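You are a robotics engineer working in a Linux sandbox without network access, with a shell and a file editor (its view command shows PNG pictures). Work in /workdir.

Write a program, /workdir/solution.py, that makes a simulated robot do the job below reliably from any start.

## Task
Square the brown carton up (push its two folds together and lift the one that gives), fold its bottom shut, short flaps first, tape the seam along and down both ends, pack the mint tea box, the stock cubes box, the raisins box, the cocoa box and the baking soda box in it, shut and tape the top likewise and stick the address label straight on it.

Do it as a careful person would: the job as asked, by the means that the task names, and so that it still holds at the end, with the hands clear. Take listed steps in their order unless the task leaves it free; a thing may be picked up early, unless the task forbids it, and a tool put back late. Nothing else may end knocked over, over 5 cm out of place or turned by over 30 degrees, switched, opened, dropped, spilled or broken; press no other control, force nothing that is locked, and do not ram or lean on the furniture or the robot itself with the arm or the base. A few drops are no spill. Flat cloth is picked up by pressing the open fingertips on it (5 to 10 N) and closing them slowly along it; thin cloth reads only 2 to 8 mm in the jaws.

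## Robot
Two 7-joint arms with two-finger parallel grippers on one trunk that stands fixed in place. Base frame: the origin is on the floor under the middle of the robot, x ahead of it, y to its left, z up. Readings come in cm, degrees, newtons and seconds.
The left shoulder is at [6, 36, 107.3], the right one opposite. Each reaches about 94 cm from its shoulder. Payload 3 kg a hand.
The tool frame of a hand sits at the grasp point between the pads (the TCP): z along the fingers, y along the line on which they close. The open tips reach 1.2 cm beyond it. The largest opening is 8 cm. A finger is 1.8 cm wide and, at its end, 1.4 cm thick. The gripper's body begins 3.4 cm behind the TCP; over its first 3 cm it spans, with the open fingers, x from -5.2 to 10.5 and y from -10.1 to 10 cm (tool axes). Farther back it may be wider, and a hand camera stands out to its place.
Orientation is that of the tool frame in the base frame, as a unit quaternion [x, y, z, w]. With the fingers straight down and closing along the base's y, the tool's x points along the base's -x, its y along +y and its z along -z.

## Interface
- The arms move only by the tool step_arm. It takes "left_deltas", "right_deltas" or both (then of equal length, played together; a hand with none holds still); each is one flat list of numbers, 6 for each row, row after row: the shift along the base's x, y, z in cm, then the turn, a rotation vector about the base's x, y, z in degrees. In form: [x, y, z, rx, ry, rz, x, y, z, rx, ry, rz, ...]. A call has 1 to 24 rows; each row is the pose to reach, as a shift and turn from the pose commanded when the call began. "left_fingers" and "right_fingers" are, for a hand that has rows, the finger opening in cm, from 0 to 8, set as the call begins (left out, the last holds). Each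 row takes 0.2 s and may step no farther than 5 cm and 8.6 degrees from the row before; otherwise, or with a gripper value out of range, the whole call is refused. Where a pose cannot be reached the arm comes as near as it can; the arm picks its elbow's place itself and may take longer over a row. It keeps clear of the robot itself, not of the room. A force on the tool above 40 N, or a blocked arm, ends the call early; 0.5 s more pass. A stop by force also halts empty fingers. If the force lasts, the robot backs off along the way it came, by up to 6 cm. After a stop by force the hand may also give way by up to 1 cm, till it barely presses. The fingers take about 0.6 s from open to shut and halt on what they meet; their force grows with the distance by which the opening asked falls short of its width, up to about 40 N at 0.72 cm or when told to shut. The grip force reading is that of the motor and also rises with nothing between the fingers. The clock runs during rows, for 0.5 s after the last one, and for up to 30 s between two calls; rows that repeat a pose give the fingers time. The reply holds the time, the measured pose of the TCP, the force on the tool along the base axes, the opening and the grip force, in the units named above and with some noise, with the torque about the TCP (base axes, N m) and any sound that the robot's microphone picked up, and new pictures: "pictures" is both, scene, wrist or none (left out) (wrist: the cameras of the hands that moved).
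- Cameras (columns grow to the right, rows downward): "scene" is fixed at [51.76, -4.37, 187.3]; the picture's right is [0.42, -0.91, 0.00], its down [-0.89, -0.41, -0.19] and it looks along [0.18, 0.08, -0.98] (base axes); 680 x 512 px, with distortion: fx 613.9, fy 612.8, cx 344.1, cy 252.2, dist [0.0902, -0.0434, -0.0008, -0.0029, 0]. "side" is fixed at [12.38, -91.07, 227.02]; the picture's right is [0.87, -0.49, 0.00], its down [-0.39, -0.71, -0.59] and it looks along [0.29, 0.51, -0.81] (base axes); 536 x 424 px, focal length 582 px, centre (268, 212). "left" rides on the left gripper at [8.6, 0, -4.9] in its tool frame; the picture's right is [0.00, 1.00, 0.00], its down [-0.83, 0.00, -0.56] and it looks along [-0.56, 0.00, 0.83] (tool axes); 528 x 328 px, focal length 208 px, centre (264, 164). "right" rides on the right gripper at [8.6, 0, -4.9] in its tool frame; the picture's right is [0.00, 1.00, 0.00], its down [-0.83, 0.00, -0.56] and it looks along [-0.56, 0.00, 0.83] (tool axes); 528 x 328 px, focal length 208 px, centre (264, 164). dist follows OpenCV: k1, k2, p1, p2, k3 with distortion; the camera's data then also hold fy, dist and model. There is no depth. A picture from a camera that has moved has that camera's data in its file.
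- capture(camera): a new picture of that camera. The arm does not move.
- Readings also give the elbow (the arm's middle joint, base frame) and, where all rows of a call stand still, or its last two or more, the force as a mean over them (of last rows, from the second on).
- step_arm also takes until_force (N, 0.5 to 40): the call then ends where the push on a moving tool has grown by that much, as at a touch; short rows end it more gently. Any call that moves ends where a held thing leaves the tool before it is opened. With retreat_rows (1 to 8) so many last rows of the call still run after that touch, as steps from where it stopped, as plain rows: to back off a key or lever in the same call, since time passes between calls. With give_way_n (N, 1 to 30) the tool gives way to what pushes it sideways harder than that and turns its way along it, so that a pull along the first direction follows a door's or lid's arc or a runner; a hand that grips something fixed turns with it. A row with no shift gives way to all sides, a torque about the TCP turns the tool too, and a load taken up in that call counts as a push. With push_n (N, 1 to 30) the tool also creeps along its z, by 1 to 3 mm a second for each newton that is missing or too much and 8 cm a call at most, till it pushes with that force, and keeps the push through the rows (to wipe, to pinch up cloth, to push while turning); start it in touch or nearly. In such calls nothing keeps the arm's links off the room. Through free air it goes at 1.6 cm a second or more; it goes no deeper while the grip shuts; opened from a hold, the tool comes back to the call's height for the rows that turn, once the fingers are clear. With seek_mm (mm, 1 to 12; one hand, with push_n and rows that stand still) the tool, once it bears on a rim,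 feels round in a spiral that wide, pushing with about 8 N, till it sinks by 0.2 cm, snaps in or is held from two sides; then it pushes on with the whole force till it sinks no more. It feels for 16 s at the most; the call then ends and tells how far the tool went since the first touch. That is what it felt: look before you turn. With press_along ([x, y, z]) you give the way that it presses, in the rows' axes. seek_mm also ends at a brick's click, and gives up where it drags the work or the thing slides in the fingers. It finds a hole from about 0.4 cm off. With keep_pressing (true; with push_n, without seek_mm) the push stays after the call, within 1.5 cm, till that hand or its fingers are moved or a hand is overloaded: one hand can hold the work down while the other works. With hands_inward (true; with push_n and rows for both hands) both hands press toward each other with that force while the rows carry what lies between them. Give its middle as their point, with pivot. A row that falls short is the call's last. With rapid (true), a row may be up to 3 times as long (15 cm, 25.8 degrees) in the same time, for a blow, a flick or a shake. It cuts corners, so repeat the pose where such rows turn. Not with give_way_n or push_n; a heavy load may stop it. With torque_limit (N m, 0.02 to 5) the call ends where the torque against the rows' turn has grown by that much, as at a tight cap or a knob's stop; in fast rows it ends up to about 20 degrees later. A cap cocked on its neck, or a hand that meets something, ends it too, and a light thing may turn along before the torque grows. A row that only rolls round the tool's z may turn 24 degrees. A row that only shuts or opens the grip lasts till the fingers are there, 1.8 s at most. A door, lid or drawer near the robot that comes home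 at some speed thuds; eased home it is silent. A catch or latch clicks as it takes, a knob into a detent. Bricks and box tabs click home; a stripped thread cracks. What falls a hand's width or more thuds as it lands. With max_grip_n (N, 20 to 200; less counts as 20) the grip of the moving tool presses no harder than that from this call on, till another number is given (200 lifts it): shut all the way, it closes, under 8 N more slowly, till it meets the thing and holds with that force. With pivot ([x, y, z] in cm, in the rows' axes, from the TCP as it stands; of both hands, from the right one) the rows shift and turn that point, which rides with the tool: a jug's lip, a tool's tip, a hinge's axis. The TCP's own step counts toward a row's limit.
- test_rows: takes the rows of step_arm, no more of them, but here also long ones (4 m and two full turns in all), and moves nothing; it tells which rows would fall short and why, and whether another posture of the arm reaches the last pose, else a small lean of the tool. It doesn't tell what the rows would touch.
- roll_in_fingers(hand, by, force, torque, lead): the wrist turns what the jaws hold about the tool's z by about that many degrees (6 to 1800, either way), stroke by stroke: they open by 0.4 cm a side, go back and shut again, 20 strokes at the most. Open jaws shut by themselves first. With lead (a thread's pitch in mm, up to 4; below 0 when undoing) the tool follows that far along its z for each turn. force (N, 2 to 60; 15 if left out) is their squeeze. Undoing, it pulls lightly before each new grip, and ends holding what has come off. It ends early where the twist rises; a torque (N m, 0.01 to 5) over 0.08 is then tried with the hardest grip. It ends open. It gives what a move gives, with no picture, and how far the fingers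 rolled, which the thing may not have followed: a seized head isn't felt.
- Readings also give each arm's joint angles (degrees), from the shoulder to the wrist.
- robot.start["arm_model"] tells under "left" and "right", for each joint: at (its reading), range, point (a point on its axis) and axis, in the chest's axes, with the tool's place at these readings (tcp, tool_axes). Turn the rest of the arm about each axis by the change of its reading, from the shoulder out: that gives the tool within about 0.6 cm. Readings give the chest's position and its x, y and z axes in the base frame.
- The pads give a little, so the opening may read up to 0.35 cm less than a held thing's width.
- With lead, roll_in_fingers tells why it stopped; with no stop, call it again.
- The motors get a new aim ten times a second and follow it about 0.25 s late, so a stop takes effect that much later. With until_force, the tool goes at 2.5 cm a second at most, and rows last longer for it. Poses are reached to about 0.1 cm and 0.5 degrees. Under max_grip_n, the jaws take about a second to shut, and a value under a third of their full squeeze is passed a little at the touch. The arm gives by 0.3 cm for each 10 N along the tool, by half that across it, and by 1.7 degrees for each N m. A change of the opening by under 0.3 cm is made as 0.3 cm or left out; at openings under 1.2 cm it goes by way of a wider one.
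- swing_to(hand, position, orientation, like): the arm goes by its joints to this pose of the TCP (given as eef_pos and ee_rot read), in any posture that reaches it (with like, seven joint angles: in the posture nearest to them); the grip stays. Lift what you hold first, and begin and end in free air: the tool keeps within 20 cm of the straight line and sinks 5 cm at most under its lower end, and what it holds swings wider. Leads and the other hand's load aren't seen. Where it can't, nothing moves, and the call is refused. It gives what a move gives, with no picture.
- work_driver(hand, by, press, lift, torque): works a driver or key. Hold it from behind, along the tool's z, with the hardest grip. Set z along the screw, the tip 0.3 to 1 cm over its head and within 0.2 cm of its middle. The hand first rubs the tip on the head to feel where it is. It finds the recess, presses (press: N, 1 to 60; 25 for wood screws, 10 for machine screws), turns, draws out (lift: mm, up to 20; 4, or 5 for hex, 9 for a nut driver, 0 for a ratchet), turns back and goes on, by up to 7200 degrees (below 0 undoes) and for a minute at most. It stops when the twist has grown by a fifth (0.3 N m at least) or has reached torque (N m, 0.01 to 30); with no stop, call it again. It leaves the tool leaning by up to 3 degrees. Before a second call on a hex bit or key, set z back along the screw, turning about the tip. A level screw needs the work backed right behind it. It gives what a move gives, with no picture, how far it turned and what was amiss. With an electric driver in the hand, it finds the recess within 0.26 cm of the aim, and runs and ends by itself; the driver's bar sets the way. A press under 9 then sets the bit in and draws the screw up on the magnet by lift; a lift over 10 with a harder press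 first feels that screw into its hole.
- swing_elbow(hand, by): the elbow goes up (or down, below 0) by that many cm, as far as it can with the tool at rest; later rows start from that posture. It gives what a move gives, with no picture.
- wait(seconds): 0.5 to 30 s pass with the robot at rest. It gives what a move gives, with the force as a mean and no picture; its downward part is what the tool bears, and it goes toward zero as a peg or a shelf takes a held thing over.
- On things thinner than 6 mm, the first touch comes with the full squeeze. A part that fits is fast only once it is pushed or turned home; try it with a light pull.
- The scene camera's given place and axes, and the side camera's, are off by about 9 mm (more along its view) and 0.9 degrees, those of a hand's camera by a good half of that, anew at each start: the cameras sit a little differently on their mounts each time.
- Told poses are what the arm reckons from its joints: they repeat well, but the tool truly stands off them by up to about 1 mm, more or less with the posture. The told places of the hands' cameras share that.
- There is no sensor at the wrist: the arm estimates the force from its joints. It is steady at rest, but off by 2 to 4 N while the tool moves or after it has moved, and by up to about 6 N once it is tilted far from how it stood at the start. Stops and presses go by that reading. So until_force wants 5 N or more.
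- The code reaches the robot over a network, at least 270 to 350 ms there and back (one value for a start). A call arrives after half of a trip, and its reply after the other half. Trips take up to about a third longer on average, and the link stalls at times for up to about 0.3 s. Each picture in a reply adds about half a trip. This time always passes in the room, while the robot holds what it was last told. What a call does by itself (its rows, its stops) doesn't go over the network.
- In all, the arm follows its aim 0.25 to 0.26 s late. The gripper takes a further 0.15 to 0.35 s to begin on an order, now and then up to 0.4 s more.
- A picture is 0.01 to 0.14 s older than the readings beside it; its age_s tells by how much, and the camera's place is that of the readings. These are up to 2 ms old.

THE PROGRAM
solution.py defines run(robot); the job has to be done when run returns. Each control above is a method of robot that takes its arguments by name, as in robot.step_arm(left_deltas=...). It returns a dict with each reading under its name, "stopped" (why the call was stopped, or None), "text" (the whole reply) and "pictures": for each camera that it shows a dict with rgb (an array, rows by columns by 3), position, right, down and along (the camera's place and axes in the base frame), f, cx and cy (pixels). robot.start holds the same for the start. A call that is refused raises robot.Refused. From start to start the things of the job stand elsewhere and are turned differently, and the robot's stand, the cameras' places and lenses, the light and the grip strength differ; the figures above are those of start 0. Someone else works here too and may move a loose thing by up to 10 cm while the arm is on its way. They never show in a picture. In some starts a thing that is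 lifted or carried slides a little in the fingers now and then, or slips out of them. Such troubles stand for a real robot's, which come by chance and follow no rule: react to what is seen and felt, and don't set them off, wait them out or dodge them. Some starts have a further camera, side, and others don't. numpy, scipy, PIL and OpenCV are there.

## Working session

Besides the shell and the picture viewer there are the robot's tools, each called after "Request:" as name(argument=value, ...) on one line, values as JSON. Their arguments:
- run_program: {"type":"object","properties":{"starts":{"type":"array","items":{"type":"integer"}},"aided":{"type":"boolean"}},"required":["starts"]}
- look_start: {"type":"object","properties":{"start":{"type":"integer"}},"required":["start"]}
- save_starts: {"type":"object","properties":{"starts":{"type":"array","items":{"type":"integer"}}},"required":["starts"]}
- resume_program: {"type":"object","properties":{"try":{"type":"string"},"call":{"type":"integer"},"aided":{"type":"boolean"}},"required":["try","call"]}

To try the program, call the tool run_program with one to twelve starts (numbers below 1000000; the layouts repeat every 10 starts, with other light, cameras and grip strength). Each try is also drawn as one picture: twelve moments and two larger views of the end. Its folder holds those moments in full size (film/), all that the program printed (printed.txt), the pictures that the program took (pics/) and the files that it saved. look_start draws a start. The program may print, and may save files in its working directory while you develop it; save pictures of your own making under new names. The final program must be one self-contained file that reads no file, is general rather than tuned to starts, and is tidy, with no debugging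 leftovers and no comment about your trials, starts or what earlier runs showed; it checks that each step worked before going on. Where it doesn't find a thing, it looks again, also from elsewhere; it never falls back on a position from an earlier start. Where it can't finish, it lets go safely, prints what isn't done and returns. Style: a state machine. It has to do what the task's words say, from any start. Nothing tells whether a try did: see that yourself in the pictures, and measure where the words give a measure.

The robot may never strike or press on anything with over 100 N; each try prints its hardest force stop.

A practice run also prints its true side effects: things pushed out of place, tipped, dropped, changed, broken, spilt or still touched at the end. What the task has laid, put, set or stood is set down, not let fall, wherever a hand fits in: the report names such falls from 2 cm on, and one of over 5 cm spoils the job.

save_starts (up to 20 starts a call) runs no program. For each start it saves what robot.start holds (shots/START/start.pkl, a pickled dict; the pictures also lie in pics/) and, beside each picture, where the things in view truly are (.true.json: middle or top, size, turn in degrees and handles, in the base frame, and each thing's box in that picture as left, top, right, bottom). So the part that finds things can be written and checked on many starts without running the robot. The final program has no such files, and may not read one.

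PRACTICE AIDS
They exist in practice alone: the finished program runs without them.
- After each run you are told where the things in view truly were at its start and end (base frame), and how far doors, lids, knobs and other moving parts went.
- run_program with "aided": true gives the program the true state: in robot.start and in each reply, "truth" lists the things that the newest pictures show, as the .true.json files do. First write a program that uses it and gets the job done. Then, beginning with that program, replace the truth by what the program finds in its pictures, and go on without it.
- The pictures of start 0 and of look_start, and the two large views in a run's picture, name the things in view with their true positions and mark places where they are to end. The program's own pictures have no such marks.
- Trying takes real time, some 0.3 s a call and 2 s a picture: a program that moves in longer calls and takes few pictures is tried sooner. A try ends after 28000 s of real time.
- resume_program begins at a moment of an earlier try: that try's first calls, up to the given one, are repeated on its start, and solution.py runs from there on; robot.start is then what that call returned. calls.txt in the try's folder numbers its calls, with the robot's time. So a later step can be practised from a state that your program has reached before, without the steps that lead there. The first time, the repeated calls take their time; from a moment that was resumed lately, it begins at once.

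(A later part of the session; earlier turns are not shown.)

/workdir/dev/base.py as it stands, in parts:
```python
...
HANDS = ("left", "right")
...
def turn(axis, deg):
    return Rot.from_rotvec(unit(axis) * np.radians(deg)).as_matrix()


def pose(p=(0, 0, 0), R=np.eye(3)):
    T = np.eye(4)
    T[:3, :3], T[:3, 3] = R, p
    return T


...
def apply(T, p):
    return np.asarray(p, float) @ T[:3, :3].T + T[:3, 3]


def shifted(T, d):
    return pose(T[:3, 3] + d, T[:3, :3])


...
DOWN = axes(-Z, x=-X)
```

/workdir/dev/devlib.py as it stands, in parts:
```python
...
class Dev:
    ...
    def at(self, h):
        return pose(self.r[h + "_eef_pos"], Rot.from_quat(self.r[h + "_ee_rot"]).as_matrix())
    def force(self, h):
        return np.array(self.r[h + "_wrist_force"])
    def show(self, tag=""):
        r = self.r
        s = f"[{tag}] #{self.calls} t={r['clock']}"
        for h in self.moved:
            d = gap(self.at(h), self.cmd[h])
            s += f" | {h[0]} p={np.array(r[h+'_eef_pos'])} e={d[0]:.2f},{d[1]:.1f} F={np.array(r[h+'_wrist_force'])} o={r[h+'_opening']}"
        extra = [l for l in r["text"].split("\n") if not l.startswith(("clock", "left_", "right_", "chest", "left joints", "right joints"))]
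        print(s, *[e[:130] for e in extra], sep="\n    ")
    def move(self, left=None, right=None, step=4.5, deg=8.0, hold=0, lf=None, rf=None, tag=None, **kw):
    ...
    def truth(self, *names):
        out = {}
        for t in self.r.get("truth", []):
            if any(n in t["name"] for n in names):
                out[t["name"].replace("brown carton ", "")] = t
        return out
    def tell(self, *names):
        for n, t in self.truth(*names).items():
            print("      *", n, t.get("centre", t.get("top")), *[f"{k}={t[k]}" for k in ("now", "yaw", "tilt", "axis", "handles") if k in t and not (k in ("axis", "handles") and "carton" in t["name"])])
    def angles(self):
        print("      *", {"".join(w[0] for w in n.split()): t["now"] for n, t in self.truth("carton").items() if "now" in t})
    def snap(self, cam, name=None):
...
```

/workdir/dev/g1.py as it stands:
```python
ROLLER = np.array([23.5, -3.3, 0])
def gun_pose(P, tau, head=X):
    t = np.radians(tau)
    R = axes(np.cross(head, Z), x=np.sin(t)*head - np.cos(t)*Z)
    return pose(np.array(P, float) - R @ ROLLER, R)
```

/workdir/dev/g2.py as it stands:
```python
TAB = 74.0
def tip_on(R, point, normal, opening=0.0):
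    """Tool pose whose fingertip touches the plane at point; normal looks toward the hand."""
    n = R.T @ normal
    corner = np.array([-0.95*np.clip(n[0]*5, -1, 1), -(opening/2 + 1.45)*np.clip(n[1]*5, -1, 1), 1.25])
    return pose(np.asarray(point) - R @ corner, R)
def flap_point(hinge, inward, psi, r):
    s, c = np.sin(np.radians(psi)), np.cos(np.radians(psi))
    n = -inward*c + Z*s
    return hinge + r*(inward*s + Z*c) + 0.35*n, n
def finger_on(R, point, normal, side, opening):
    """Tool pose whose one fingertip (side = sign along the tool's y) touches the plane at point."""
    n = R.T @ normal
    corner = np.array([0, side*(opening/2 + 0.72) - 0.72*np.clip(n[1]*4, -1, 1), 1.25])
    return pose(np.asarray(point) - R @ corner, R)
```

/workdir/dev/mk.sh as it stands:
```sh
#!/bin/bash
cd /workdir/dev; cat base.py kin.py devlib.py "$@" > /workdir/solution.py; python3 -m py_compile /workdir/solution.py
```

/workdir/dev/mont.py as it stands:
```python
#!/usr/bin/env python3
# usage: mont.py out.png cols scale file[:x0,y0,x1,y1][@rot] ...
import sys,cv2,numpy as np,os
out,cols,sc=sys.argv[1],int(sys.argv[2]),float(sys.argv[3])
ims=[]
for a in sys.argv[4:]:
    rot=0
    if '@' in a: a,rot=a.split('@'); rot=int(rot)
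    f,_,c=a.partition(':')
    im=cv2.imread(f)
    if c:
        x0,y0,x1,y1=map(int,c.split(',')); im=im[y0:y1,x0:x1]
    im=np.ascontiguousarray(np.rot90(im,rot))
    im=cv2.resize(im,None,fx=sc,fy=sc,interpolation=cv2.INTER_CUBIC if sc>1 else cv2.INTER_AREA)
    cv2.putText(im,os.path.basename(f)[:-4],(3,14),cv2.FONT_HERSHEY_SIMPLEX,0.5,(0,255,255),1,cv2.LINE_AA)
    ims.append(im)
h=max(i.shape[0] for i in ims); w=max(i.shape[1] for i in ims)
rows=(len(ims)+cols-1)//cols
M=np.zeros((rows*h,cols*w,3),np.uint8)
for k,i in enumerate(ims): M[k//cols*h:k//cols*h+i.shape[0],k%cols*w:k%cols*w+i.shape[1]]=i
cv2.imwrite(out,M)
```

```bash
cd /workdir; cat dev/e7.py; tail -30 runs/023_start1/printed.txt; python3 dev/mont.py v/a.png 2 1.5 runs/023_start1/pics/071_left.png runs/023_start1/pics/072_right.png runs/023_start1/film/11_132s.png start0/pics/000_scene.png; cat shots/1/pics/*scene.true.json 2>/dev/null | head -150 || ls -R shots/1
```

```text
def run(robot):
    d = Dev(robot)
    g = d.truth("gun")["green tape gun"]
    Gun = pose(g["handles"][0], turn(Z, g["yaw"]))
    G = Gun @ pose([4.8, 0, -0.2], DOWN)
    TinG = np.linalg.inv(Gun) @ G
    tool = lambda P, tau: gun_pose(P, tau) @ TinG
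    d.move(right=[shifted(G, Z * 15), shifted(G, Z * 5)], rf=4, tag="over")
    d.move(right=G, step=2, tag="at")
    d.move(rf=0, hold=4, tag="grip"); print(d.r["right_finger_force"])
    d.move(right=shifted(G, Z * 20), step=2, hold=1, tag="lift"); print(d.r["right_moment"])
    d.snap("right"); d.tell("gun")
    LR = turn(X, 15) @ axes(-Y, x=Z)
    d.move(right=tool((78, 0, 84), 36), left=pose([72, 17, 86], LR), step=3, deg=6, hold=2, tag="over"); print(d.r["right_moment"])
    d.move(left=pose([72, 13, 80], LR))
    d.snap("right"); d.tell("gun", "tape")
    d.move(right=tool((78, 0, 77.5), 36), hold=2, step=2, tag="near"); print(d.r["right_moment"])
    d.move(right=tool((78, 0, 74.5), 36), step=0.3, until_force=6, tag="touch"); print(d.r["right_moment"])
    d.snap("left"); d.tell("gun", "tape")
    z = apply(d.cmd["right"] @ np.linalg.inv(TinG), ROLLER)[2]; print("z", z)
    d.move(right=tool((78, 0, z - 0.5), 36), hold=3, tag="press"); print(d.r["right_moment"])
    for x in (75, 71, 66):
        d.move(right=tool((x, 0, z - 0.5), 36), step=0.5, tag=f"x{x}"); print(d.r["right_moment"])
        d.snap("left"); d.tell("gun", "tape")
[beside] #1 t=82.8 | l p=[62.02 25.27 96.58] e=0.06,0.4 F=[ 0.5 -0.1  0.9] o=8.0 | r p=[ 62.09 -14.57  96.59] e=0.07,0.4 F=[-1.4  1.3  1.3] o=8.0
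[140] #3 t=87.8 | l p=[62.   17.54 88.94] e=0.29,0.5 F=[ 0.7 -0.4  2.9] o=8.0 | r p=[62.   -6.92 88.91] e=0.28,0.5 F=[0.6 1.7 5. ] o=8.0
      * {'rw': 87.7, 'lw': 87.7, 'rbf': 131.0, 'lbf': 130.6, 'rtf': -0.0, 'ltf': 0.0, 'bw': 92.3, 'fbf': 0.2}
[155] #4 t=89.5 | l p=[62.04 18.3  88.2 ] e=0.25,0.4 F=[ 3.3 -1.3  2.5] o=8.0 | r p=[61.99 -7.7  88.15] e=0.24,0.4 F=[-0.7  5.3  4.3] o=8.0
      * {'rw': 87.5, 'lw': 87.5, 'rbf': 146.4, 'lbf': 145.6, 'rtf': -0.0, 'ltf': 0.0, 'bw': 92.5, 'fbf': 0.2}
[161] #5 t=90.9 | l p=[62.04 18.67 87.96] e=0.23,0.4 F=[ 3.2 -2.4  2.3] o=8.0 | r p=[61.97 -8.02 87.96] e=0.29,0.4 F=[-2.2  5.7  3.7] o=8.0
      * {'rw': 87.6, 'lw': 87.6, 'rbf': 152.1, 'lbf': 151.8, 'rtf': -0.0, 'ltf': 0.0, 'bw': 92.4, 'fbf': 0.2}
[held] #5 t=99.8 | l p=[62.04 18.69 87.95] e=0.20,0.4 F=[ 3.  -2.   1.9] o=8.0 | r p=[61.98 -8.04 87.95] e=0.26,0.4 F=[-2.1  5.1  3.6] o=8.0
[80] #6 t=102.6 | l p=[62.   16.98 92.38] e=0.06,0.3 F=[0.9 0.1 0.8] o=8.0 | r p=[62.01 -6.38 92.42] e=0.05,0.4 F=[ 0.7  0.2 -0.4] o=8.0
      * {'lbf': 92.1, 'rbf': 92.3, 'lw': 87.8, 'rw': 87.8, 'fbf': 0.2, 'bbf': 0.3, 'ltf': 0.0, 'rtf': -0.0}
[beside] #14 t=123.4 | l p=[64.5  18.01 96.62] e=0.04,0.2 F=[0.5 1.2 0. ] o=6.01 | r p=[64.51 -8.61 96.63] e=0.04,0.5 F=[-1.9 -0.2  1.2] o=6.03
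      * back wall [64.2, -3.0, 86.6] now=92.6
      * left wall [75.7, 4.6, 86.6] now=87.4
[40] #16 t=126.8 | l p=[64.55 11.42 95.92] e=0.37,0.1 F=[1.8 8.3 4. ] o=6.03 | r p=[64.6  -2.04 95.93] e=0.40,0.5 F=[-0.2 -7.   2.5] o=6.01
      * {'fbf': 35.3, 'bbf': 34.4, 'bw': 92.6, 'lbf': 92.0, 'rbf': 92.2, 'rw': 87.4, 'lw': 87.4, 'ftf': 0.7}
[60] #17 t=128.5 | l p=[64.53  9.21 95.56] e=0.37,0.4 F=[-0.1  9.   3.2] o=6.01 | r p=[64.63  0.21 95.6 ] e=0.38,0.5 F=[-1.2 -8.5  4.8] o=6.03
      * {'fbf': 55.9, 'bbf': 55.7, 'bw': 92.6, 'rbf': 92.1, 'lbf': 91.9, 'rw': 87.4, 'lw': 87.4, 'ftf': 1.1}
[95] #18 t=130.5 | l p=[64.61  7.76 93.4 ] e=0.28,0.2 F=[2.5 5.2 5.5] o=6.01 | r p=[64.58  1.65 93.43] e=0.29,0.5 F=[-0.9 -2.7  9.1] o=6.03
      * {'fbf': 90.0, 'bbf': 89.3, 'rbf': 92.1, 'bw': 92.6, 'lbf': 91.9, 'rw': 87.4, 'lw': 87.4, 'ftf': 1.1}
{"time_s": 0.0, "things": [{"name": "brown carton", "centre": [71.0, 15.5, 74.2], "size": [22.0, 10.1, 0.4], "yaw": -90.0, "tilt": 0, "foot_top_z": [74.0, 74.3]}, {"name": "mint tea box", "centre": [83.2, 30.3, 76.0], "size": [7.0, 5.5, 4.0], "yaw": 168.0, "tilt": 0, "foot_top_z": [74.0, 78.0], "box": [245, 158, 293, 209]}, {"name": "brown carton inside", "top": [66.5, 15.5, 81.8], "size": [20.8, 13.8], "yaw": -90.0}, {"name": "stock cubes box", "centre": [59.7, 45.1, 75.3], "size": [7.2, 4.8, 2.6], "yaw": 111.0, "tilt": 0, "foot_top_z": [74.0, 76.6], "box": [116, 248, 162, 278]}, {"name": "raisins box", "centre": [69.4, 36.4, 75.6], "size": [6.8, 4.6, 3.2], "yaw": 167.0, "tilt": 0, "foot_top_z": [74.0, 77.2], "box": [183, 211, 229, 259]}, {"name": "cocoa box", "centre": [82.6, 39.1, 76.0], "size": [7.0, 5.0, 4.0], "yaw": 175.0, "tilt": 0, "foot_top_z": [74.0, 78.0], "box": [202, 144, 248, 193]}, {"name": "baking soda box", "centre": [89.3, 21.3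, 75.5], "size": [6.6, 4.6, 3.0], "yaw": -49.0, "tilt": 0, "foot_top_z": [74.0, 77.0], "box": [306, 156, 347, 193]}, {"name": "address label", "centre": [74.1, -33.5, 81.5], "size": [7.6, 11.4, 0.0], "yaw": -95.0, "tilt": 0, "foot_top_z": [81.4, 81.6], "box": [567, 318, 632, 405]}, {"name": "brown carton back bottom flap", "centre": [62.1, 0.5, 75.1], "handles": [[59.1, -3.1, 75.1]], "moves": "turns", "axis": [0.0, -1.0, 0.0], "pivot": [65.9, 0.5, 75.1], "now": 0.0, "shut_open": [90.0, 0.0], "box": [307, 307, 437, 377]}, {"name": "green tape gun", "centre": [70.5, -17.2, 76.9], "size": [30.7, 12.5, 5.8], "yaw": -7.0, "tilt": 0, "foot_top_z": [74.0, 79.8], "handles": [[61.0, -17.7, 76.9]], "box": [447, 281, 562, 429]}, {"name": "brown carton left bottom flap", "centre": [62.5, 19.0, 74.8], "handles": [[59.5, 16.6, 74.9]], "moves": "turns", "axis": [0.0, -1.0, 0.03], "pivot": [66.3, 19.0, 74.8], "now": 0.0, "shut_open": [90.0, 0.0], "box": [231, 272, 322, 342]}, {"name": "brown carton back wall", "centre": [71.0, 0.5, 75.1], "moves": "turns", "axis": [-1.0, 0.0, 0.0], "pivot": [71.0, -10.5, 74.9], "now": 178.0, "shut_open": [90.0, 0.0], "box": [322, 255, 460, 355]}, {"name": "brown carton front bottom flap", "centre": [62.1, 15.5, 74.2], "handles": [[59.1, 19.1, 74.2]], "moves": "turns", "axis": [0.0, 1.0, 0.0], "pivot": [65.9, 15.5, 74.2], "now": 0.0, "shut_open": [90.0, 0.0], "box": [231, 306, 341, 361]}, {"name": "brown carton left wall", "centre": [71.0, 19.0, 74.8], "moves": "turns", "axis": [-1.0, 0.0, 0.0], "pivot": [71.0, 11.5, 74.9], "now": 2.0, "shut_open": [90.0, 0.0], "box": [248, 227, 344, 303]}, {"name": "label feeder", "centre": [76.7, -33.7, 77.7], "size": [12.0, 11.8, 7.5], "yaw": -95.0, "tilt": 0, "foot_top_z": [74.0, 81.5], "box": [549, 299, 649, 396]},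 {"name": "brown carton back top flap", "centre": [79.9, 0.5, 75.1], "handles": [[82.9, 0.5, 75.1]], "moves": "turns", "axis": [0.0, 1.0, 0.0], "pivot": [76.1, 0.5, 75.1], "now": 0.0, "shut_open": [90.0, 0.0], "box": [347, 221, 472, 302]}]}
```

View /workdir/v/a.png

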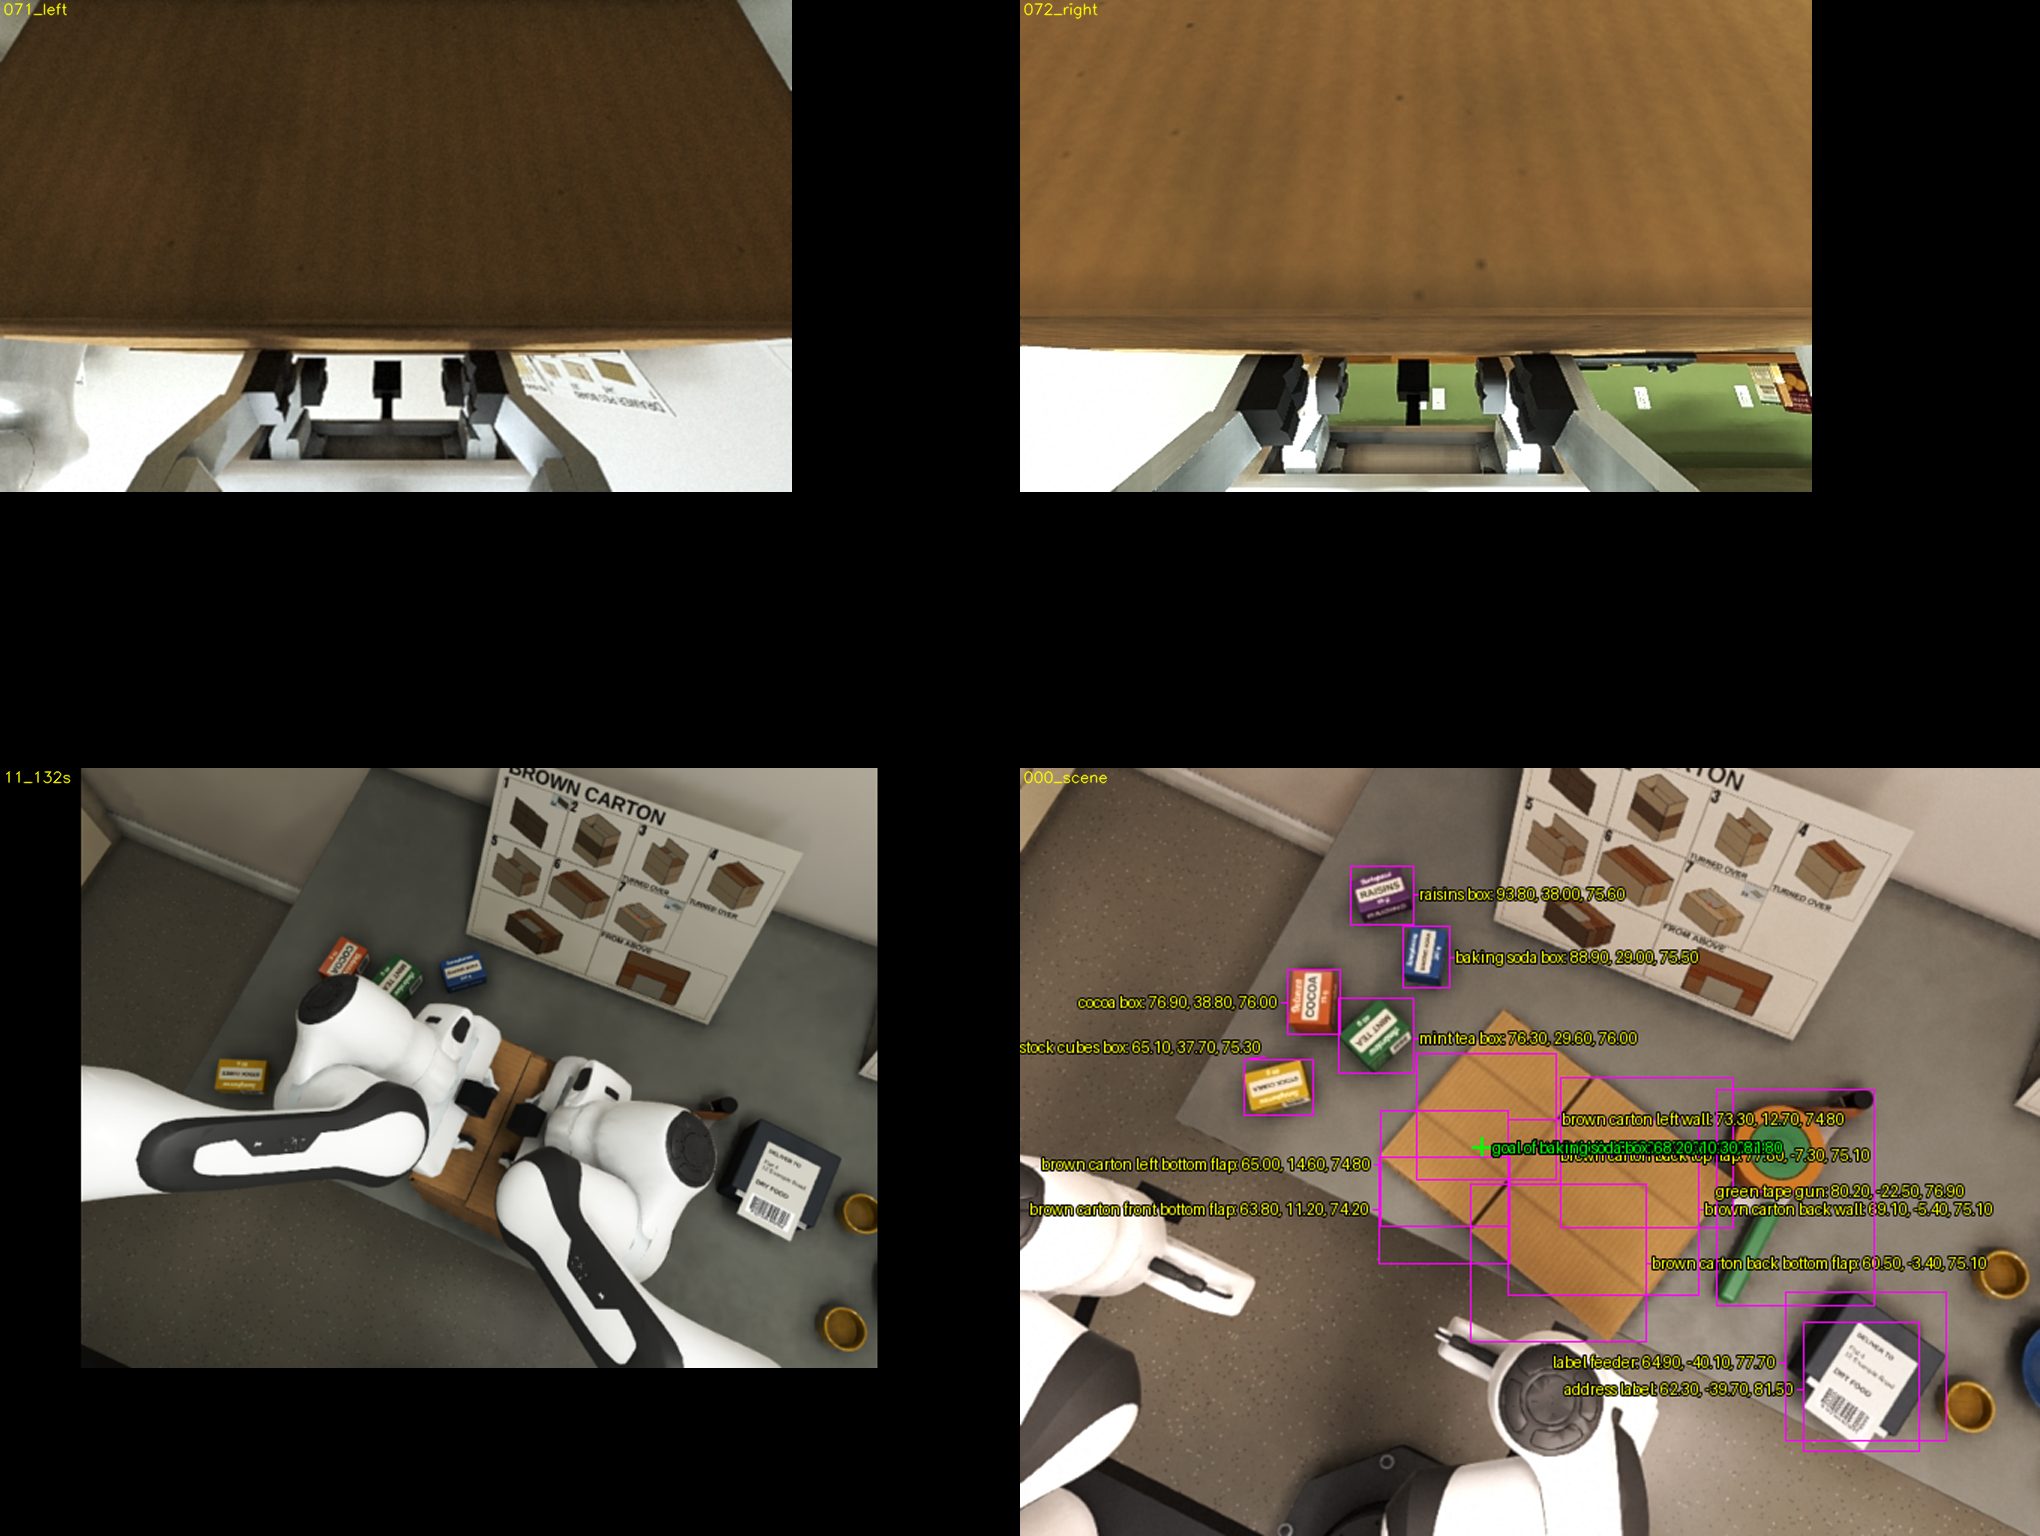

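```bash
cd /workdir; cat > dev/e13.py <<'EOF'
def run(robot):
    d = Dev(robot)
    C = np.array([64.65, 4.65, 86.6]); TOP = 92.0
    d.r = robot.wait(seconds=5); d.show("held")
    d.move(left=shifted(d.cmd["left"], Z*9+Y*5), right=shifted(d.cmd["right"], Z*9-Y*5), step=2, hold=3)
    LP = turn(Y, -25) @ DOWN
    P = np.array([C[0]-8, C[1], TOP])
    d.move(left=pose([52, 25, 108], LP), right=pose([60, -20, 105], DOWN), lf=3.5, rf=4)
    d.snap("scene"); d.angles(); d.tell("gun")
    g = d.truth("gun")["green tape gun"]
    Gun = pose(g["handles"][0], turn(Z, g["yaw"]))
    G = Gun @ pose([4.8, 0, -0.2], DOWN)
    TinG = np.linalg.inv(Gun) @ G
    tool = lambda P, tau: gun_pose(P, tau) @ TinG
    d.move(right=[shifted(G, Z * 15), shifted(G, Z * 5)], left=tip_on(LP, P + Z*9, Z), tag="over")
    d.move(right=G, step=2, tag="at")
    d.move(rf=0, hold=4, tag="grip"); print(d.r["right_finger_force"])
    d.move(left=tip_on(LP, P - Z*0.6, Z), step=1, hold=2, tag="flaps"); d.snap("left"); d.angles()
    d.move(right=shifted(G, Z * 25), step=2.5, tag="lift")
    d.move(right=[tool((82, -10, 100), 30), tool((80, C[1], 98), 0)], step=3, deg=6, tag="far")
    d.move(right=tool((79.5, C[1], 86.5), 0), step=2, hold=2, tag="low"); print(d.r["right_moment"])
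    d.snap("side"); d.snap("right"); d.tell("gun", "tape", "wall")
EOF
dev/mk.sh g1.py g2.py e13.py
```

```text
(no output)
```

Request:
resume_program(try="runs/023_start1", call=49, aided=true)

```text
start 1: the program ran to its end; ended at 166 s after 14 calls; force stops 0; side effects: lp carton back bottom is still touched; lp carton front bottom is still touched; lp gun is still touched; picture: runs/024_start1/film.png
truly, at the start (base frame, cm): brown carton middle [71.0, 15.5, 74.2], turned -90.0 degrees; mint tea box middle [83.2, 30.3, 76.0], turned 168.0 degrees; brown carton inside top [66.5, 15.5, 81.8], turned -90.0 degrees; stock cubes box middle [59.7, 45.1, 75.3], turned 111.0 degrees; raisins box middle [69.4, 36.4, 75.6], turned 167.0 degrees; cocoa box middle [82.6, 39.1, 76.0], turned 175.0 degrees; baking soda box middle [89.3, 21.3, 75.5], turned -49.0 degrees; address label middle [74.1, -33.5, 81.5], turned -95.0 degrees; brown carton back bottom flap middle [62.1, 0.5, 75.1], turned to 0.0 degrees (shut 90.0, open 0.0); green tape gun middle [70.5, -17.2, 76.9], turned -7.0 degrees; brown carton left bottom flap middle [62.5, 19.0, 74.8], turned to 0.0 degrees (shut 90.0, open 0.0); brown carton back wall middle [71.0, 0.5, 75.1], turned to 178.0 degrees (shut 90.0, open 0.0); brown carton front bottom flap middle [62.1, 15.5, 74.2], turned to 0.0 degrees (shut 90.0, open 0.0); brown carton left wall middle [71.0, 19.0, 74.8], turned to 2.0 degrees (shut 90.0, open 0.0); label feeder middle [76.7, -33.7, 77.7], turned -95.0 degrees; brown carton back top flap middle [79.9, 0.5, 75.1], turned to 0.0 degrees (shut 90.0, open 0.0)
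truly, at the end (base frame, cm): brown carton middle [65.0, 12.8, 86.6], turned 179.0 degrees; mint tea box middle [83.2, 30.3, 76.0], turned 168.0 degrees; brown carton inside top [64.9, 5.1, 91.1], turned 179.0 degrees; stock cubes box middle [59.7, 45.1, 75.3], turned 111.0 degrees; raisins box middle [69.4, 36.4, 75.6], turned 167.0 degrees; cocoa box middle [82.6, 39.1, 76.0], turned 175.0 degrees; baking soda box middle [89.3, 21.3, 75.5], turned -49.0 degrees; address label middle [74.1, -33.5, 81.5], turned -95.0 degrees; brown carton right bottom flap middle [57.2, 5.1, 91.2], turned to 92.0 degrees (shut 90.0, open 0.0); green tape gun middle [84.4, 4.5, 100.2], turned 7.0 degrees; brown carton right wall middle [53.4, 5.3, 86.6], turned to 87.4 degrees (shut 90.0, open 0.0); brown carton back bottom flap middle [64.2, 1.3, 91.7], turned to 90.4 degrees (shut 90.0, open 0.0); brown carton front bottom flap middle [65.0, 9.0, 91.7], turned to 90.4 degrees (shut 90.0, open 0.0); brown carton back wall middle [64.1, -2.6, 86.6], turned to 92.6 degrees (shut 90.0, open 0.0); brown carton left bottom flap middle [71.9, 5.1, 91.2], turned to 91.8 degrees (shut 90.0, open 0.0); brown carton right top flap middle [53.4, 5.3, 78.1], turned to -0.0 degrees (shut 90.0, open 0.0)
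truly, parts that move: brown carton back bottom flap turns from 90 (shut) to 0 (open) degrees: 0 at the start, -2.1 to 90.4 on the way, 90.4 at the end; brown carton left bottom flap turns from 90 (shut) to 0 (open) degrees: 0 at the start, 0 to 152.1 on the way, 91.8 at the end; brown carton back wall turns from 90 (shut) to 0 (open) degrees: 178 at the start, 92.2 to 178 on the way, 92.6 at the end; brown carton front bottom flap turns from 90 (shut) to 0 (open) degrees: 0 at the start, 0 to 90.4 on the way, 90.4 at the end; brown carton left wall turns from 90 (shut) to 0 (open) degrees: 2 at the start, 2 to 87.8 on the way, 87.4 at the end; brown carton back top flap turns from 90 (shut) to 0 (open) degrees: 0 at the start, 0 to 1.4 on the way, 1.4 at the end; brown carton right bottom flap turns from 90 (shut) to 0 (open) degrees: -0 at the start, -0 to 152.5 on the way, 92 at the end; brown carton right wall turns from 90 (shut) to 0 (open) degrees: 87.1 at the start, 87.1 to 87.8 on the way, 87.4 at the end
[held] #0 t=137.3 | l p=[64.59  7.75 93.37] e=0.01,0.0 F=[2.5 5.  5.2] o=6.01 | r p=[64.59  1.66 93.41] e=0.03,0.0 F=[-0.5 -2.4  8.5] o=6.03
      * {'bbf': 52.1, 'fbf': 52.4, 'bw': 92.6, 'rbf': 92.1, 'rw': 87.4, 'lbf': 91.9, 'btf': 1.4}
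      * green tape gun [70.5, -17.2, 76.9] yaw=-7.0 tilt=0 handles=[[61.0, -17.7, 76.9]]
[over] #4 t=146.3 | l p=[ 56.81   4.55 102.26] e=0.34,0.3 F=[-0.5  0.8 -0.3] o=3.51 | r p=[ 65.64 -18.11  81.43] e=0.34,0.6 F=[-0.8 -0.9  0.7] o=4.01
[at] #5 t=147.9 | r p=[ 65.6  -18.1   76.43] e=0.37,0.6 F=[-2.   0.2 -0.3] o=4.01
[grip] #6 t=150.3 | r p=[ 65.66 -18.1   76.44] e=0.34,0.3 F=[-3.4  0.  -1.4] o=2.21
23.8
[flaps] #7 t=153.6 | l p=[56.87  4.59 93.33] e=0.42,0.4 F=[ 0.5  1.7 14. ] o=3.38
      * {'rbf': 92.0, 'rw': 87.4, 'bbf': 90.4, 'fbf': 90.4, 'bw': 92.6, 'lbf': 91.8, 'rtf': -0.0}
[lift] #9 t=156.9 | r p=[ 65.55 -18.15 101.37] e=0.42,0.4 F=[-1.6  0.5 -4.8] o=2.21
[far] #10 t=162.8 | r p=[ 83.18   4.96 116.44] e=0.31,0.4 F=[-1.8  2.9 -0.1] o=2.21
[low] #11 t=165.2 | r p=[ 82.63   5.   104.89] e=0.38,0.4 F=[-1.3  2.9  1.8] o=2.21
[-0.46, 0.26, -0.16]
      * green tape gun [84.4, 4.5, 100.2] yaw=7.0 tilt=90 handles=[[82.6, 4.5, 109.5]]
      * right wall [53.4, 5.3, 86.6] now=87.4
      * back wall [64.1, -2.6, 86.6] now=92.6
```

```bash
cd /workdir; ls runs/024_start1/pics; cat runs/024_start1/calls.txt | tail -3; python3 dev/mont.py v/a.png 2 1.5 runs/024_start1/pics/*.png
```

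```text
073_right.json
073_right.png
078_scene.json
078_scene.png
084_left.json
084_left.png
089_side.json
089_side.png
090_right.json
090_right.png
61 165.2 s step_arm
62 165.6 s capture
63 166.1 s capture
```

View /workdir/v/a.png

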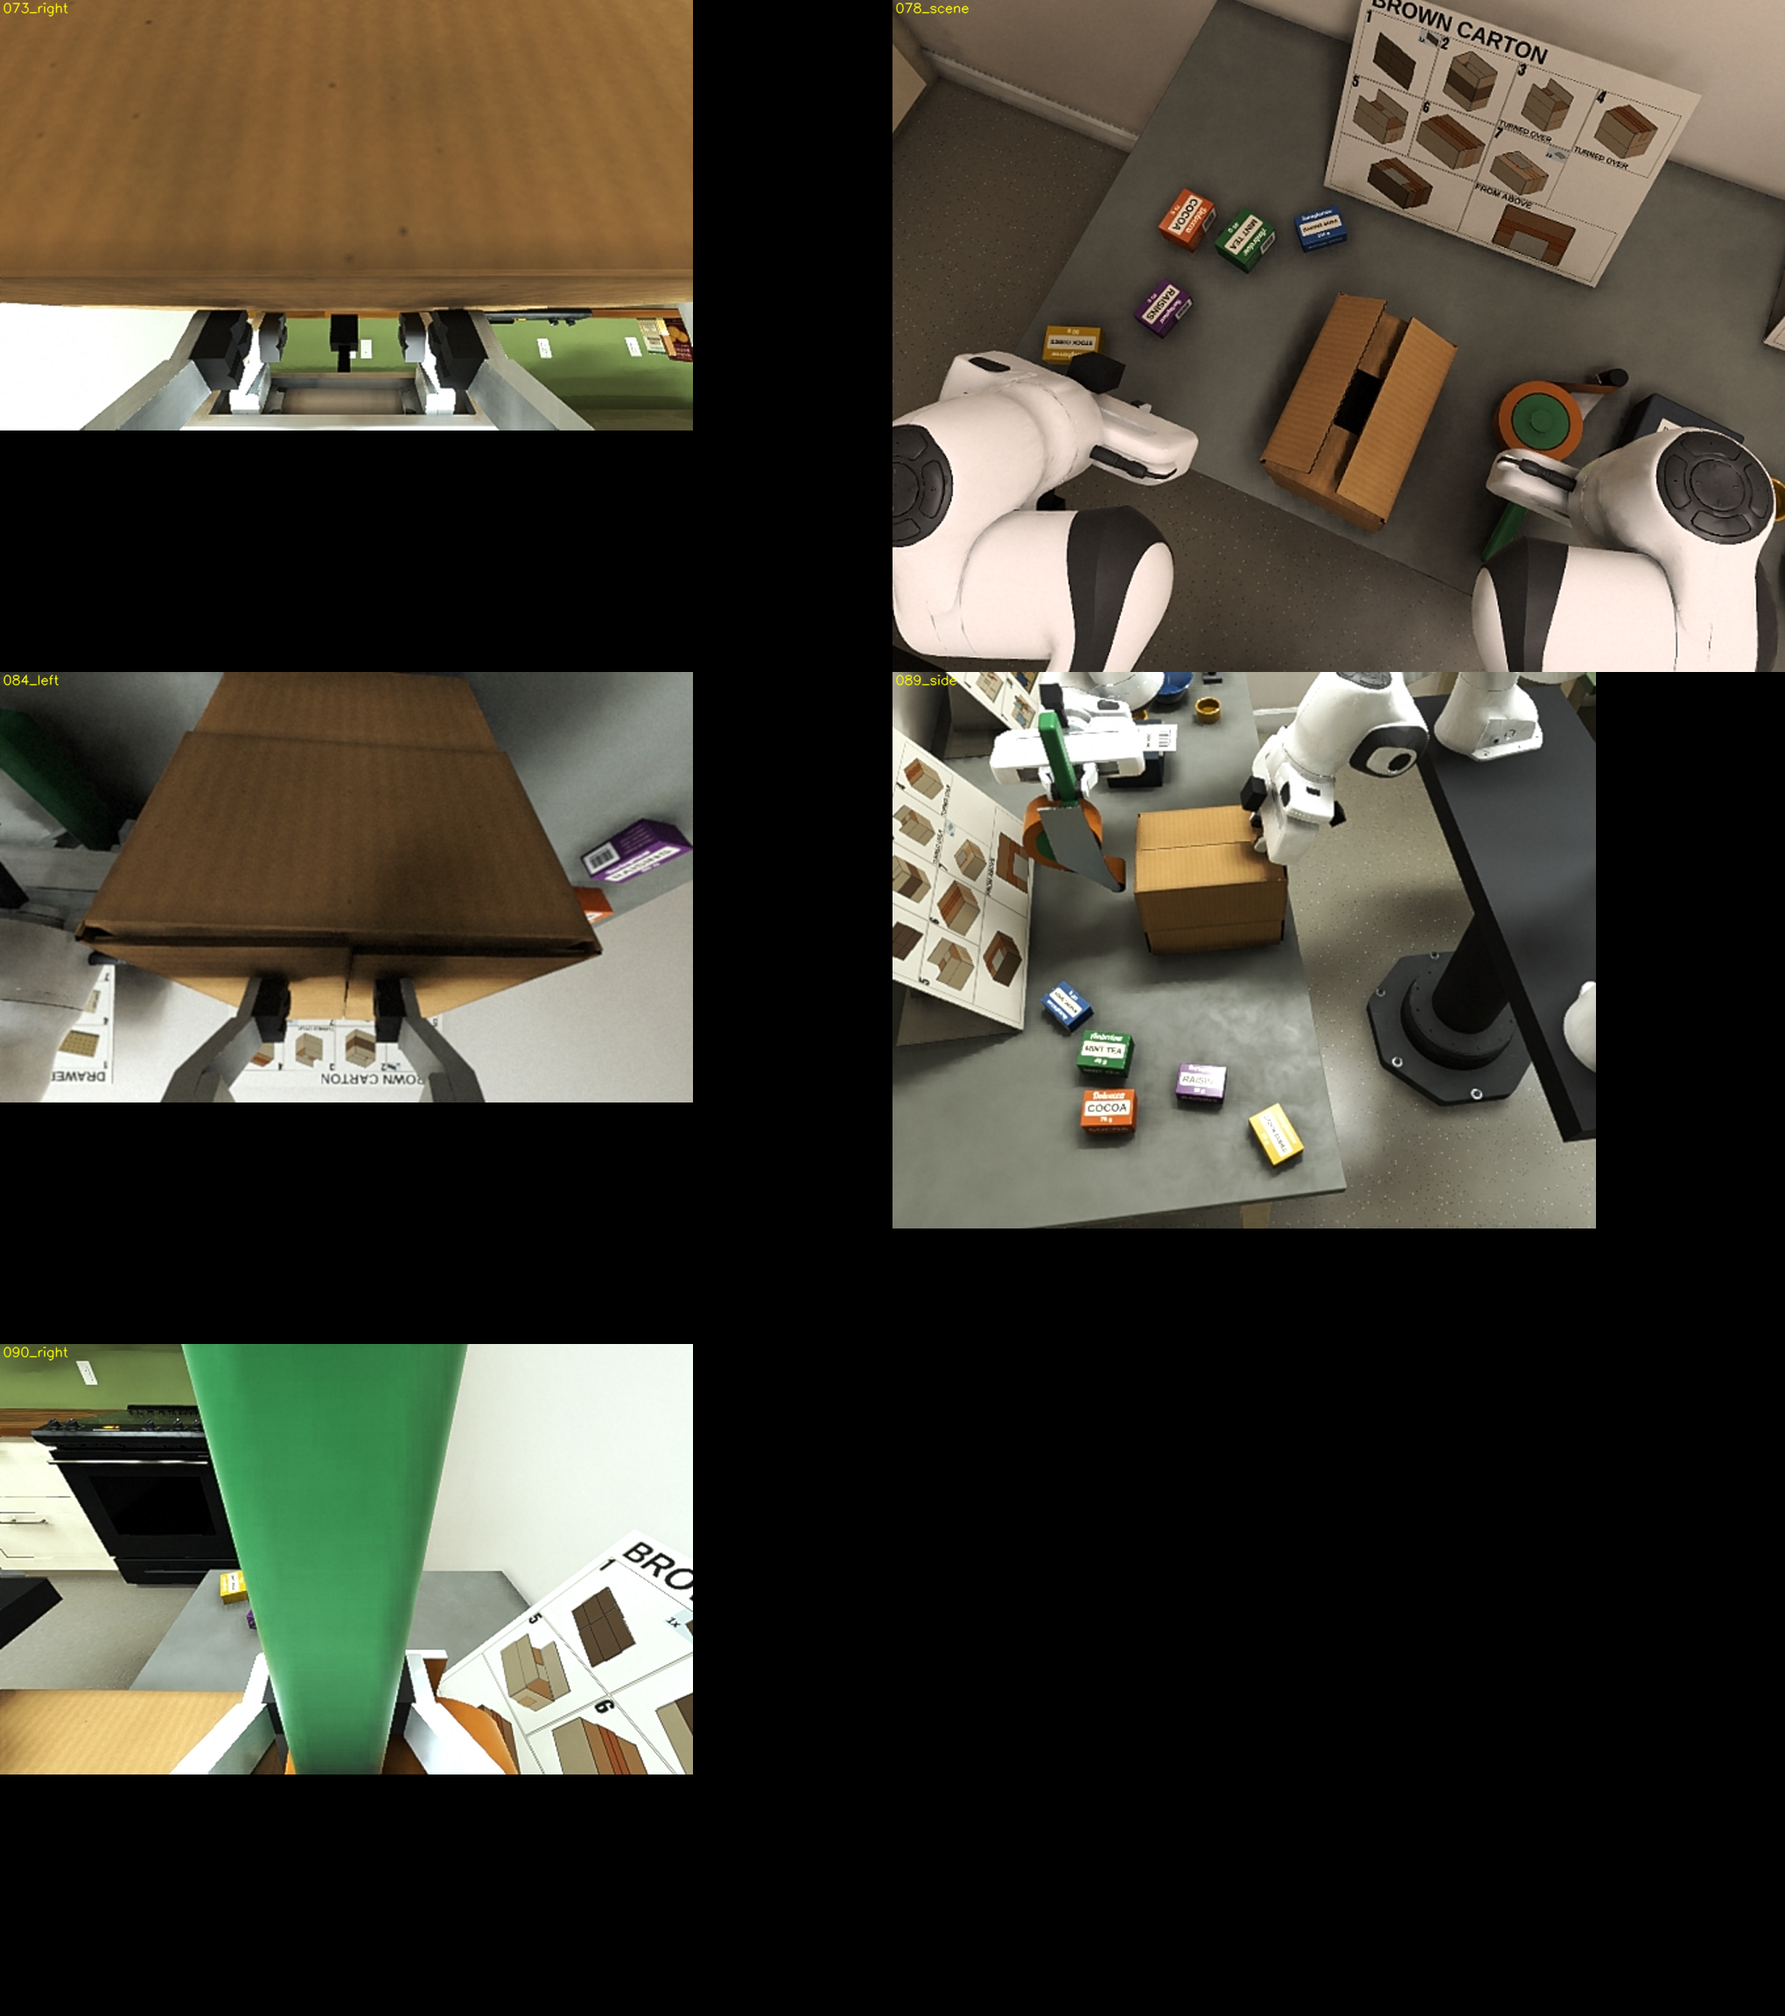

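```bash
cd /workdir; cat >> dev/devlib.py <<'EOF'
def sync(d, *hands):
    for h in hands or HANDS: d.cmd[h] = d.at(h)
EOF
cat > dev/e14.py <<'EOF'
def run(robot):
    d = Dev(robot)
    C = np.array([64.65, 5.1, 86.6]); TOP = 92.0; FAR = 75.85
    TinG = pose([4.8, 0, -0.2], DOWN)
    tool = lambda P, tau: gun_pose(P, tau) @ TinG
    def roller(): return apply(d.at("right") @ np.linalg.inv(TinG), ROLLER)
    def rep(): print("      roller", roller(), "M", d.r["right_moment"], "LF", d.force("left"))
    rep()
    d.move(right=tool((FAR+1.25+0.5, C[1], 86.5), 0), step=1, hold=2, tag="near"); rep()
    d.move(right=tool((FAR+1.25-0.5, C[1], 86.5), 0), step=0.3, hold=3, tag="press"); rep()
    d.move(right=tool((FAR+1.25-1.0, C[1], 86.5), 0), step=0.3, hold=3, tag="press"); rep()
    d.snap("side"); d.tell("gun", "tape", "wall")
    d.move(right=tool((FAR+1.25-1.0, C[1], TOP), 0), step=0.6, hold=2, tag="up"); rep()
    arc = [tool((FAR + 0.25*np.cos(a), C[1], TOP + 0.75*np.sin(a)), 10*a/1.57) for a in np.radians([22, 45, 67, 90])]
    d.move(right=arc, step=0.5, deg=3, hold=2, tag="corner"); rep()
    d.snap("side"); d.tell("gun", "tape", "wall")
    d.move(right=tool((FAR-8, C[1], TOP+0.75), 10), step=0.6, hold=2, tag="top"); rep()
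    d.snap("side"); d.snap("scene"); d.tell("gun", "tape", "wall"); d.angles()
EOF
dev/mk.sh g1.py g2.py e14.py
```

```text
(no output)
```

Request:
resume_program(try="runs/024_start1", call=63, aided=true)

```text
start 1: the program ran to its end; ended at 184 s after 10 calls; force stops 0; side effects: lp carton back bottom is still touched; lp carton front bottom is still touched; lp gun is still touched; picture: runs/025_start1/film.png
truly, at the start (base frame, cm): brown carton middle [71.0, 15.5, 74.2], turned -90.0 degrees; mint tea box middle [83.2, 30.3, 76.0], turned 168.0 degrees; brown carton inside top [66.5, 15.5, 81.8], turned -90.0 degrees; stock cubes box middle [59.7, 45.1, 75.3], turned 111.0 degrees; raisins box middle [69.4, 36.4, 75.6], turned 167.0 degrees; cocoa box middle [82.6, 39.1, 76.0], turned 175.0 degrees; baking soda box middle [89.3, 21.3, 75.5], turned -49.0 degrees; address label middle [74.1, -33.5, 81.5], turned -95.0 degrees; brown carton back bottom flap middle [62.1, 0.5, 75.1], turned to 0.0 degrees (shut 90.0, open 0.0); green tape gun middle [70.5, -17.2, 76.9], turned -7.0 degrees; brown carton left bottom flap middle [62.5, 19.0, 74.8], turned to 0.0 degrees (shut 90.0, open 0.0); brown carton back wall middle [71.0, 0.5, 75.1], turned to 178.0 degrees (shut 90.0, open 0.0); brown carton front bottom flap middle [62.1, 15.5, 74.2], turned to 0.0 degrees (shut 90.0, open 0.0); brown carton left wall middle [71.0, 19.0, 74.8], turned to 2.0 degrees (shut 90.0, open 0.0); label feeder middle [76.7, -33.7, 77.7], turned -95.0 degrees; brown carton back top flap middle [79.9, 0.5, 75.1], turned to 0.0 degrees (shut 90.0, open 0.0)
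truly, at the end (base frame, cm): brown carton middle [65.0, 12.8, 86.6], turned 179.0 degrees; mint tea box middle [83.2, 30.3, 76.0], turned 168.0 degrees; brown carton inside top [64.9, 5.1, 91.1], turned 179.0 degrees; stock cubes box middle [59.7, 45.1, 75.3], turned 111.0 degrees; raisins box middle [69.4, 36.4, 75.6], turned 167.0 degrees; cocoa box middle [82.6, 39.1, 76.0], turned 175.0 degrees; baking soda box middle [89.3, 21.3, 75.5], turned -49.0 degrees; address label middle [74.1, -33.5, 81.5], turned -95.0 degrees; green tape gun middle [71.0, 4.9, 108.0], turned 1.0 degrees; brown carton back bottom flap middle [64.2, 1.3, 91.7], turned to 90.4 degrees (shut 90.0, open 0.0); brown carton front bottom flap middle [65.0, 9.0, 91.7], turned to 90.4 degrees (shut 90.0, open 0.0); brown carton back wall middle [64.1, -2.6, 86.6], turned to 92.6 degrees (shut 90.0, open 0.0); brown carton left bottom flap middle [71.9, 5.2, 91.2], turned to 91.8 degrees (shut 90.0, open 0.0); brown carton right top flap middle [53.4, 5.3, 78.1], turned to -0.0 degrees (shut 90.0, open 0.0); brown carton front top flap middle [65.0, 12.6, 77.8], turned to 2.1 degrees (shut 90.0, open 0.0); brown carton left wall middle [75.8, 4.9, 86.6], turned to 87.4 degrees (shut 90.0, open 0.0)
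truly, parts that move: brown carton back bottom flap turns from 90 (shut) to 0 (open) degrees: 0 at the start, 0 to 90.4 on the way, 90.4 at the end; brown carton left bottom flap turns from 90 (shut) to 0 (open) degrees: 0 at the start, 0 to 91.9 on the way, 91.8 at the end; brown carton back wall turns from 90 (shut) to 0 (open) degrees: 178 at the start, 92.6 to 178 on the way, 92.6 at the end; brown carton front bottom flap turns from 90 (shut) to 0 (open) degrees: 0 at the start, 0 to 90.4 on the way, 90.4 at the end; brown carton left wall turns from 90 (shut) to 0 (open) degrees: 2 at the start, 2 to 87.4 on the way, 87.4 at the end; brown carton back top flap turns from 90 (shut) to 0 (open) degrees: 0 at the start, 0 to 0 on the way, 0 at the end; brown carton right bottom flap turns from 90 (shut) to 0 (open) degrees: 92.1 at the start, 92 to 92.1 on the way, 92 at the end; brown carton right wall turns from 90 (shut) to 0 (open) degrees: 87.4 at the start, 87.4 to 87.4 on the way, 87.4 at the end
      roller [79.43  4.73 86.18] M [-0.46, 0.27, -0.17] LF [-0.9  1.1 15.3]
[near] #1 t=167.9 | r p=[ 80.95   5.34 105.18] e=0.07,0.2 F=[-0.4  1.9 -0.8] o=2.21
      roller [77.65  5.13 86.48] M [-0.33, 0.27, -0.18] LF [-1.   1.1 15.5]
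[press] #2 t=170.2 | r p=[ 80.06   5.19 105.17] e=0.20,1.2 F=[ 2.5  1.7 -0.4] o=2.21
      roller [77.13  4.96 86.41] M [-0.26, -0.48, -0.41] LF [-1.1  1.  15.6]
[press] #3 t=172.0 | r p=[ 79.64   5.17 105.21] e=0.27,1.3 F=[2.8 0.9 0.7] o=2.23
      roller [76.77  4.92 86.44] M [-0.39, -0.49, -0.3] LF [-1.3  1.1 15.6]
      * green tape gun [81.6, 4.7, 100.6] yaw=0.0 tilt=90 handles=[[79.4, 4.7, 109.8]]
      * right wall [53.4, 5.3, 86.6] now=87.4
      * left wall [75.8, 4.9, 86.6] now=87.4
[up] #5 t=175.7 | r p=[ 79.51   5.2  110.76] e=0.16,1.0 F=[ 2.   3.2 -1.1] o=2.25
    heard: rip, rip
      roller [76.55  4.96 92.  ] M [-0.26, -0.42, -0.46] LF [-1.3  0.9 15.6]
[corner] #6 t=178.6 | r p=[ 75.92   5.3  111.82] e=0.11,0.2 F=[1.3 2.1 2.9] o=2.23
    heard: rip
      roller [75.95  5.07 92.83] M [-0.23, -0.18, -0.39] LF [-1.1  1.1 15.5]
      * green tape gun [78.6, 4.8, 107.5] yaw=0.0 tilt=90 handles=[[75.0, 4.8, 116.3]]
      * right wall [53.4, 5.3, 86.6] now=87.4
[top] #8 t=183.1 | r p=[ 67.84   5.38 112.15] e=0.42,0.6 F=[-0.1  1.7  9.3] o=2.44
    heard: rip
      roller [67.96  5.19 93.16] M [-0.34, -0.18, -0.19] LF [-0.2  1.2 15.1]
      * green tape gun [71.0, 4.9, 108.0] yaw=1.0 tilt=90 handles=[[66.5, 4.9, 116.4]]
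      * back wall [64.1, -2.6, 86.6] now=92.6
      * left wall [75.8, 4.9, 86.6] now=87.4
      * {'bbf': 90.4, 'fbf': 90.4, 'bw': 92.6, 'lbf': 91.8, 'rtf': -0.0, 'ftf': 2.1, 'lw': 87.4}
```

```bash
cd /workdir; ls runs/025_start1/pics; cat runs/025_start1/calls.txt | tail -2; P=runs/025_start1/pics; python3 dev/mont.py v/a.png 2 3 $(for f in $P/*side.png; do echo $f:40,20,360,250; done | tail -3) $(ls $P/*scene.png | tail -1):250,180,570,410
```

```text
093_right.json
093_right.png
097_side.json
097_side.png
101_side.json
101_side.png
103_side.json
103_side.png
104_scene.json
104_scene.png
72 183.6 s capture
73 184.1 s capture
```

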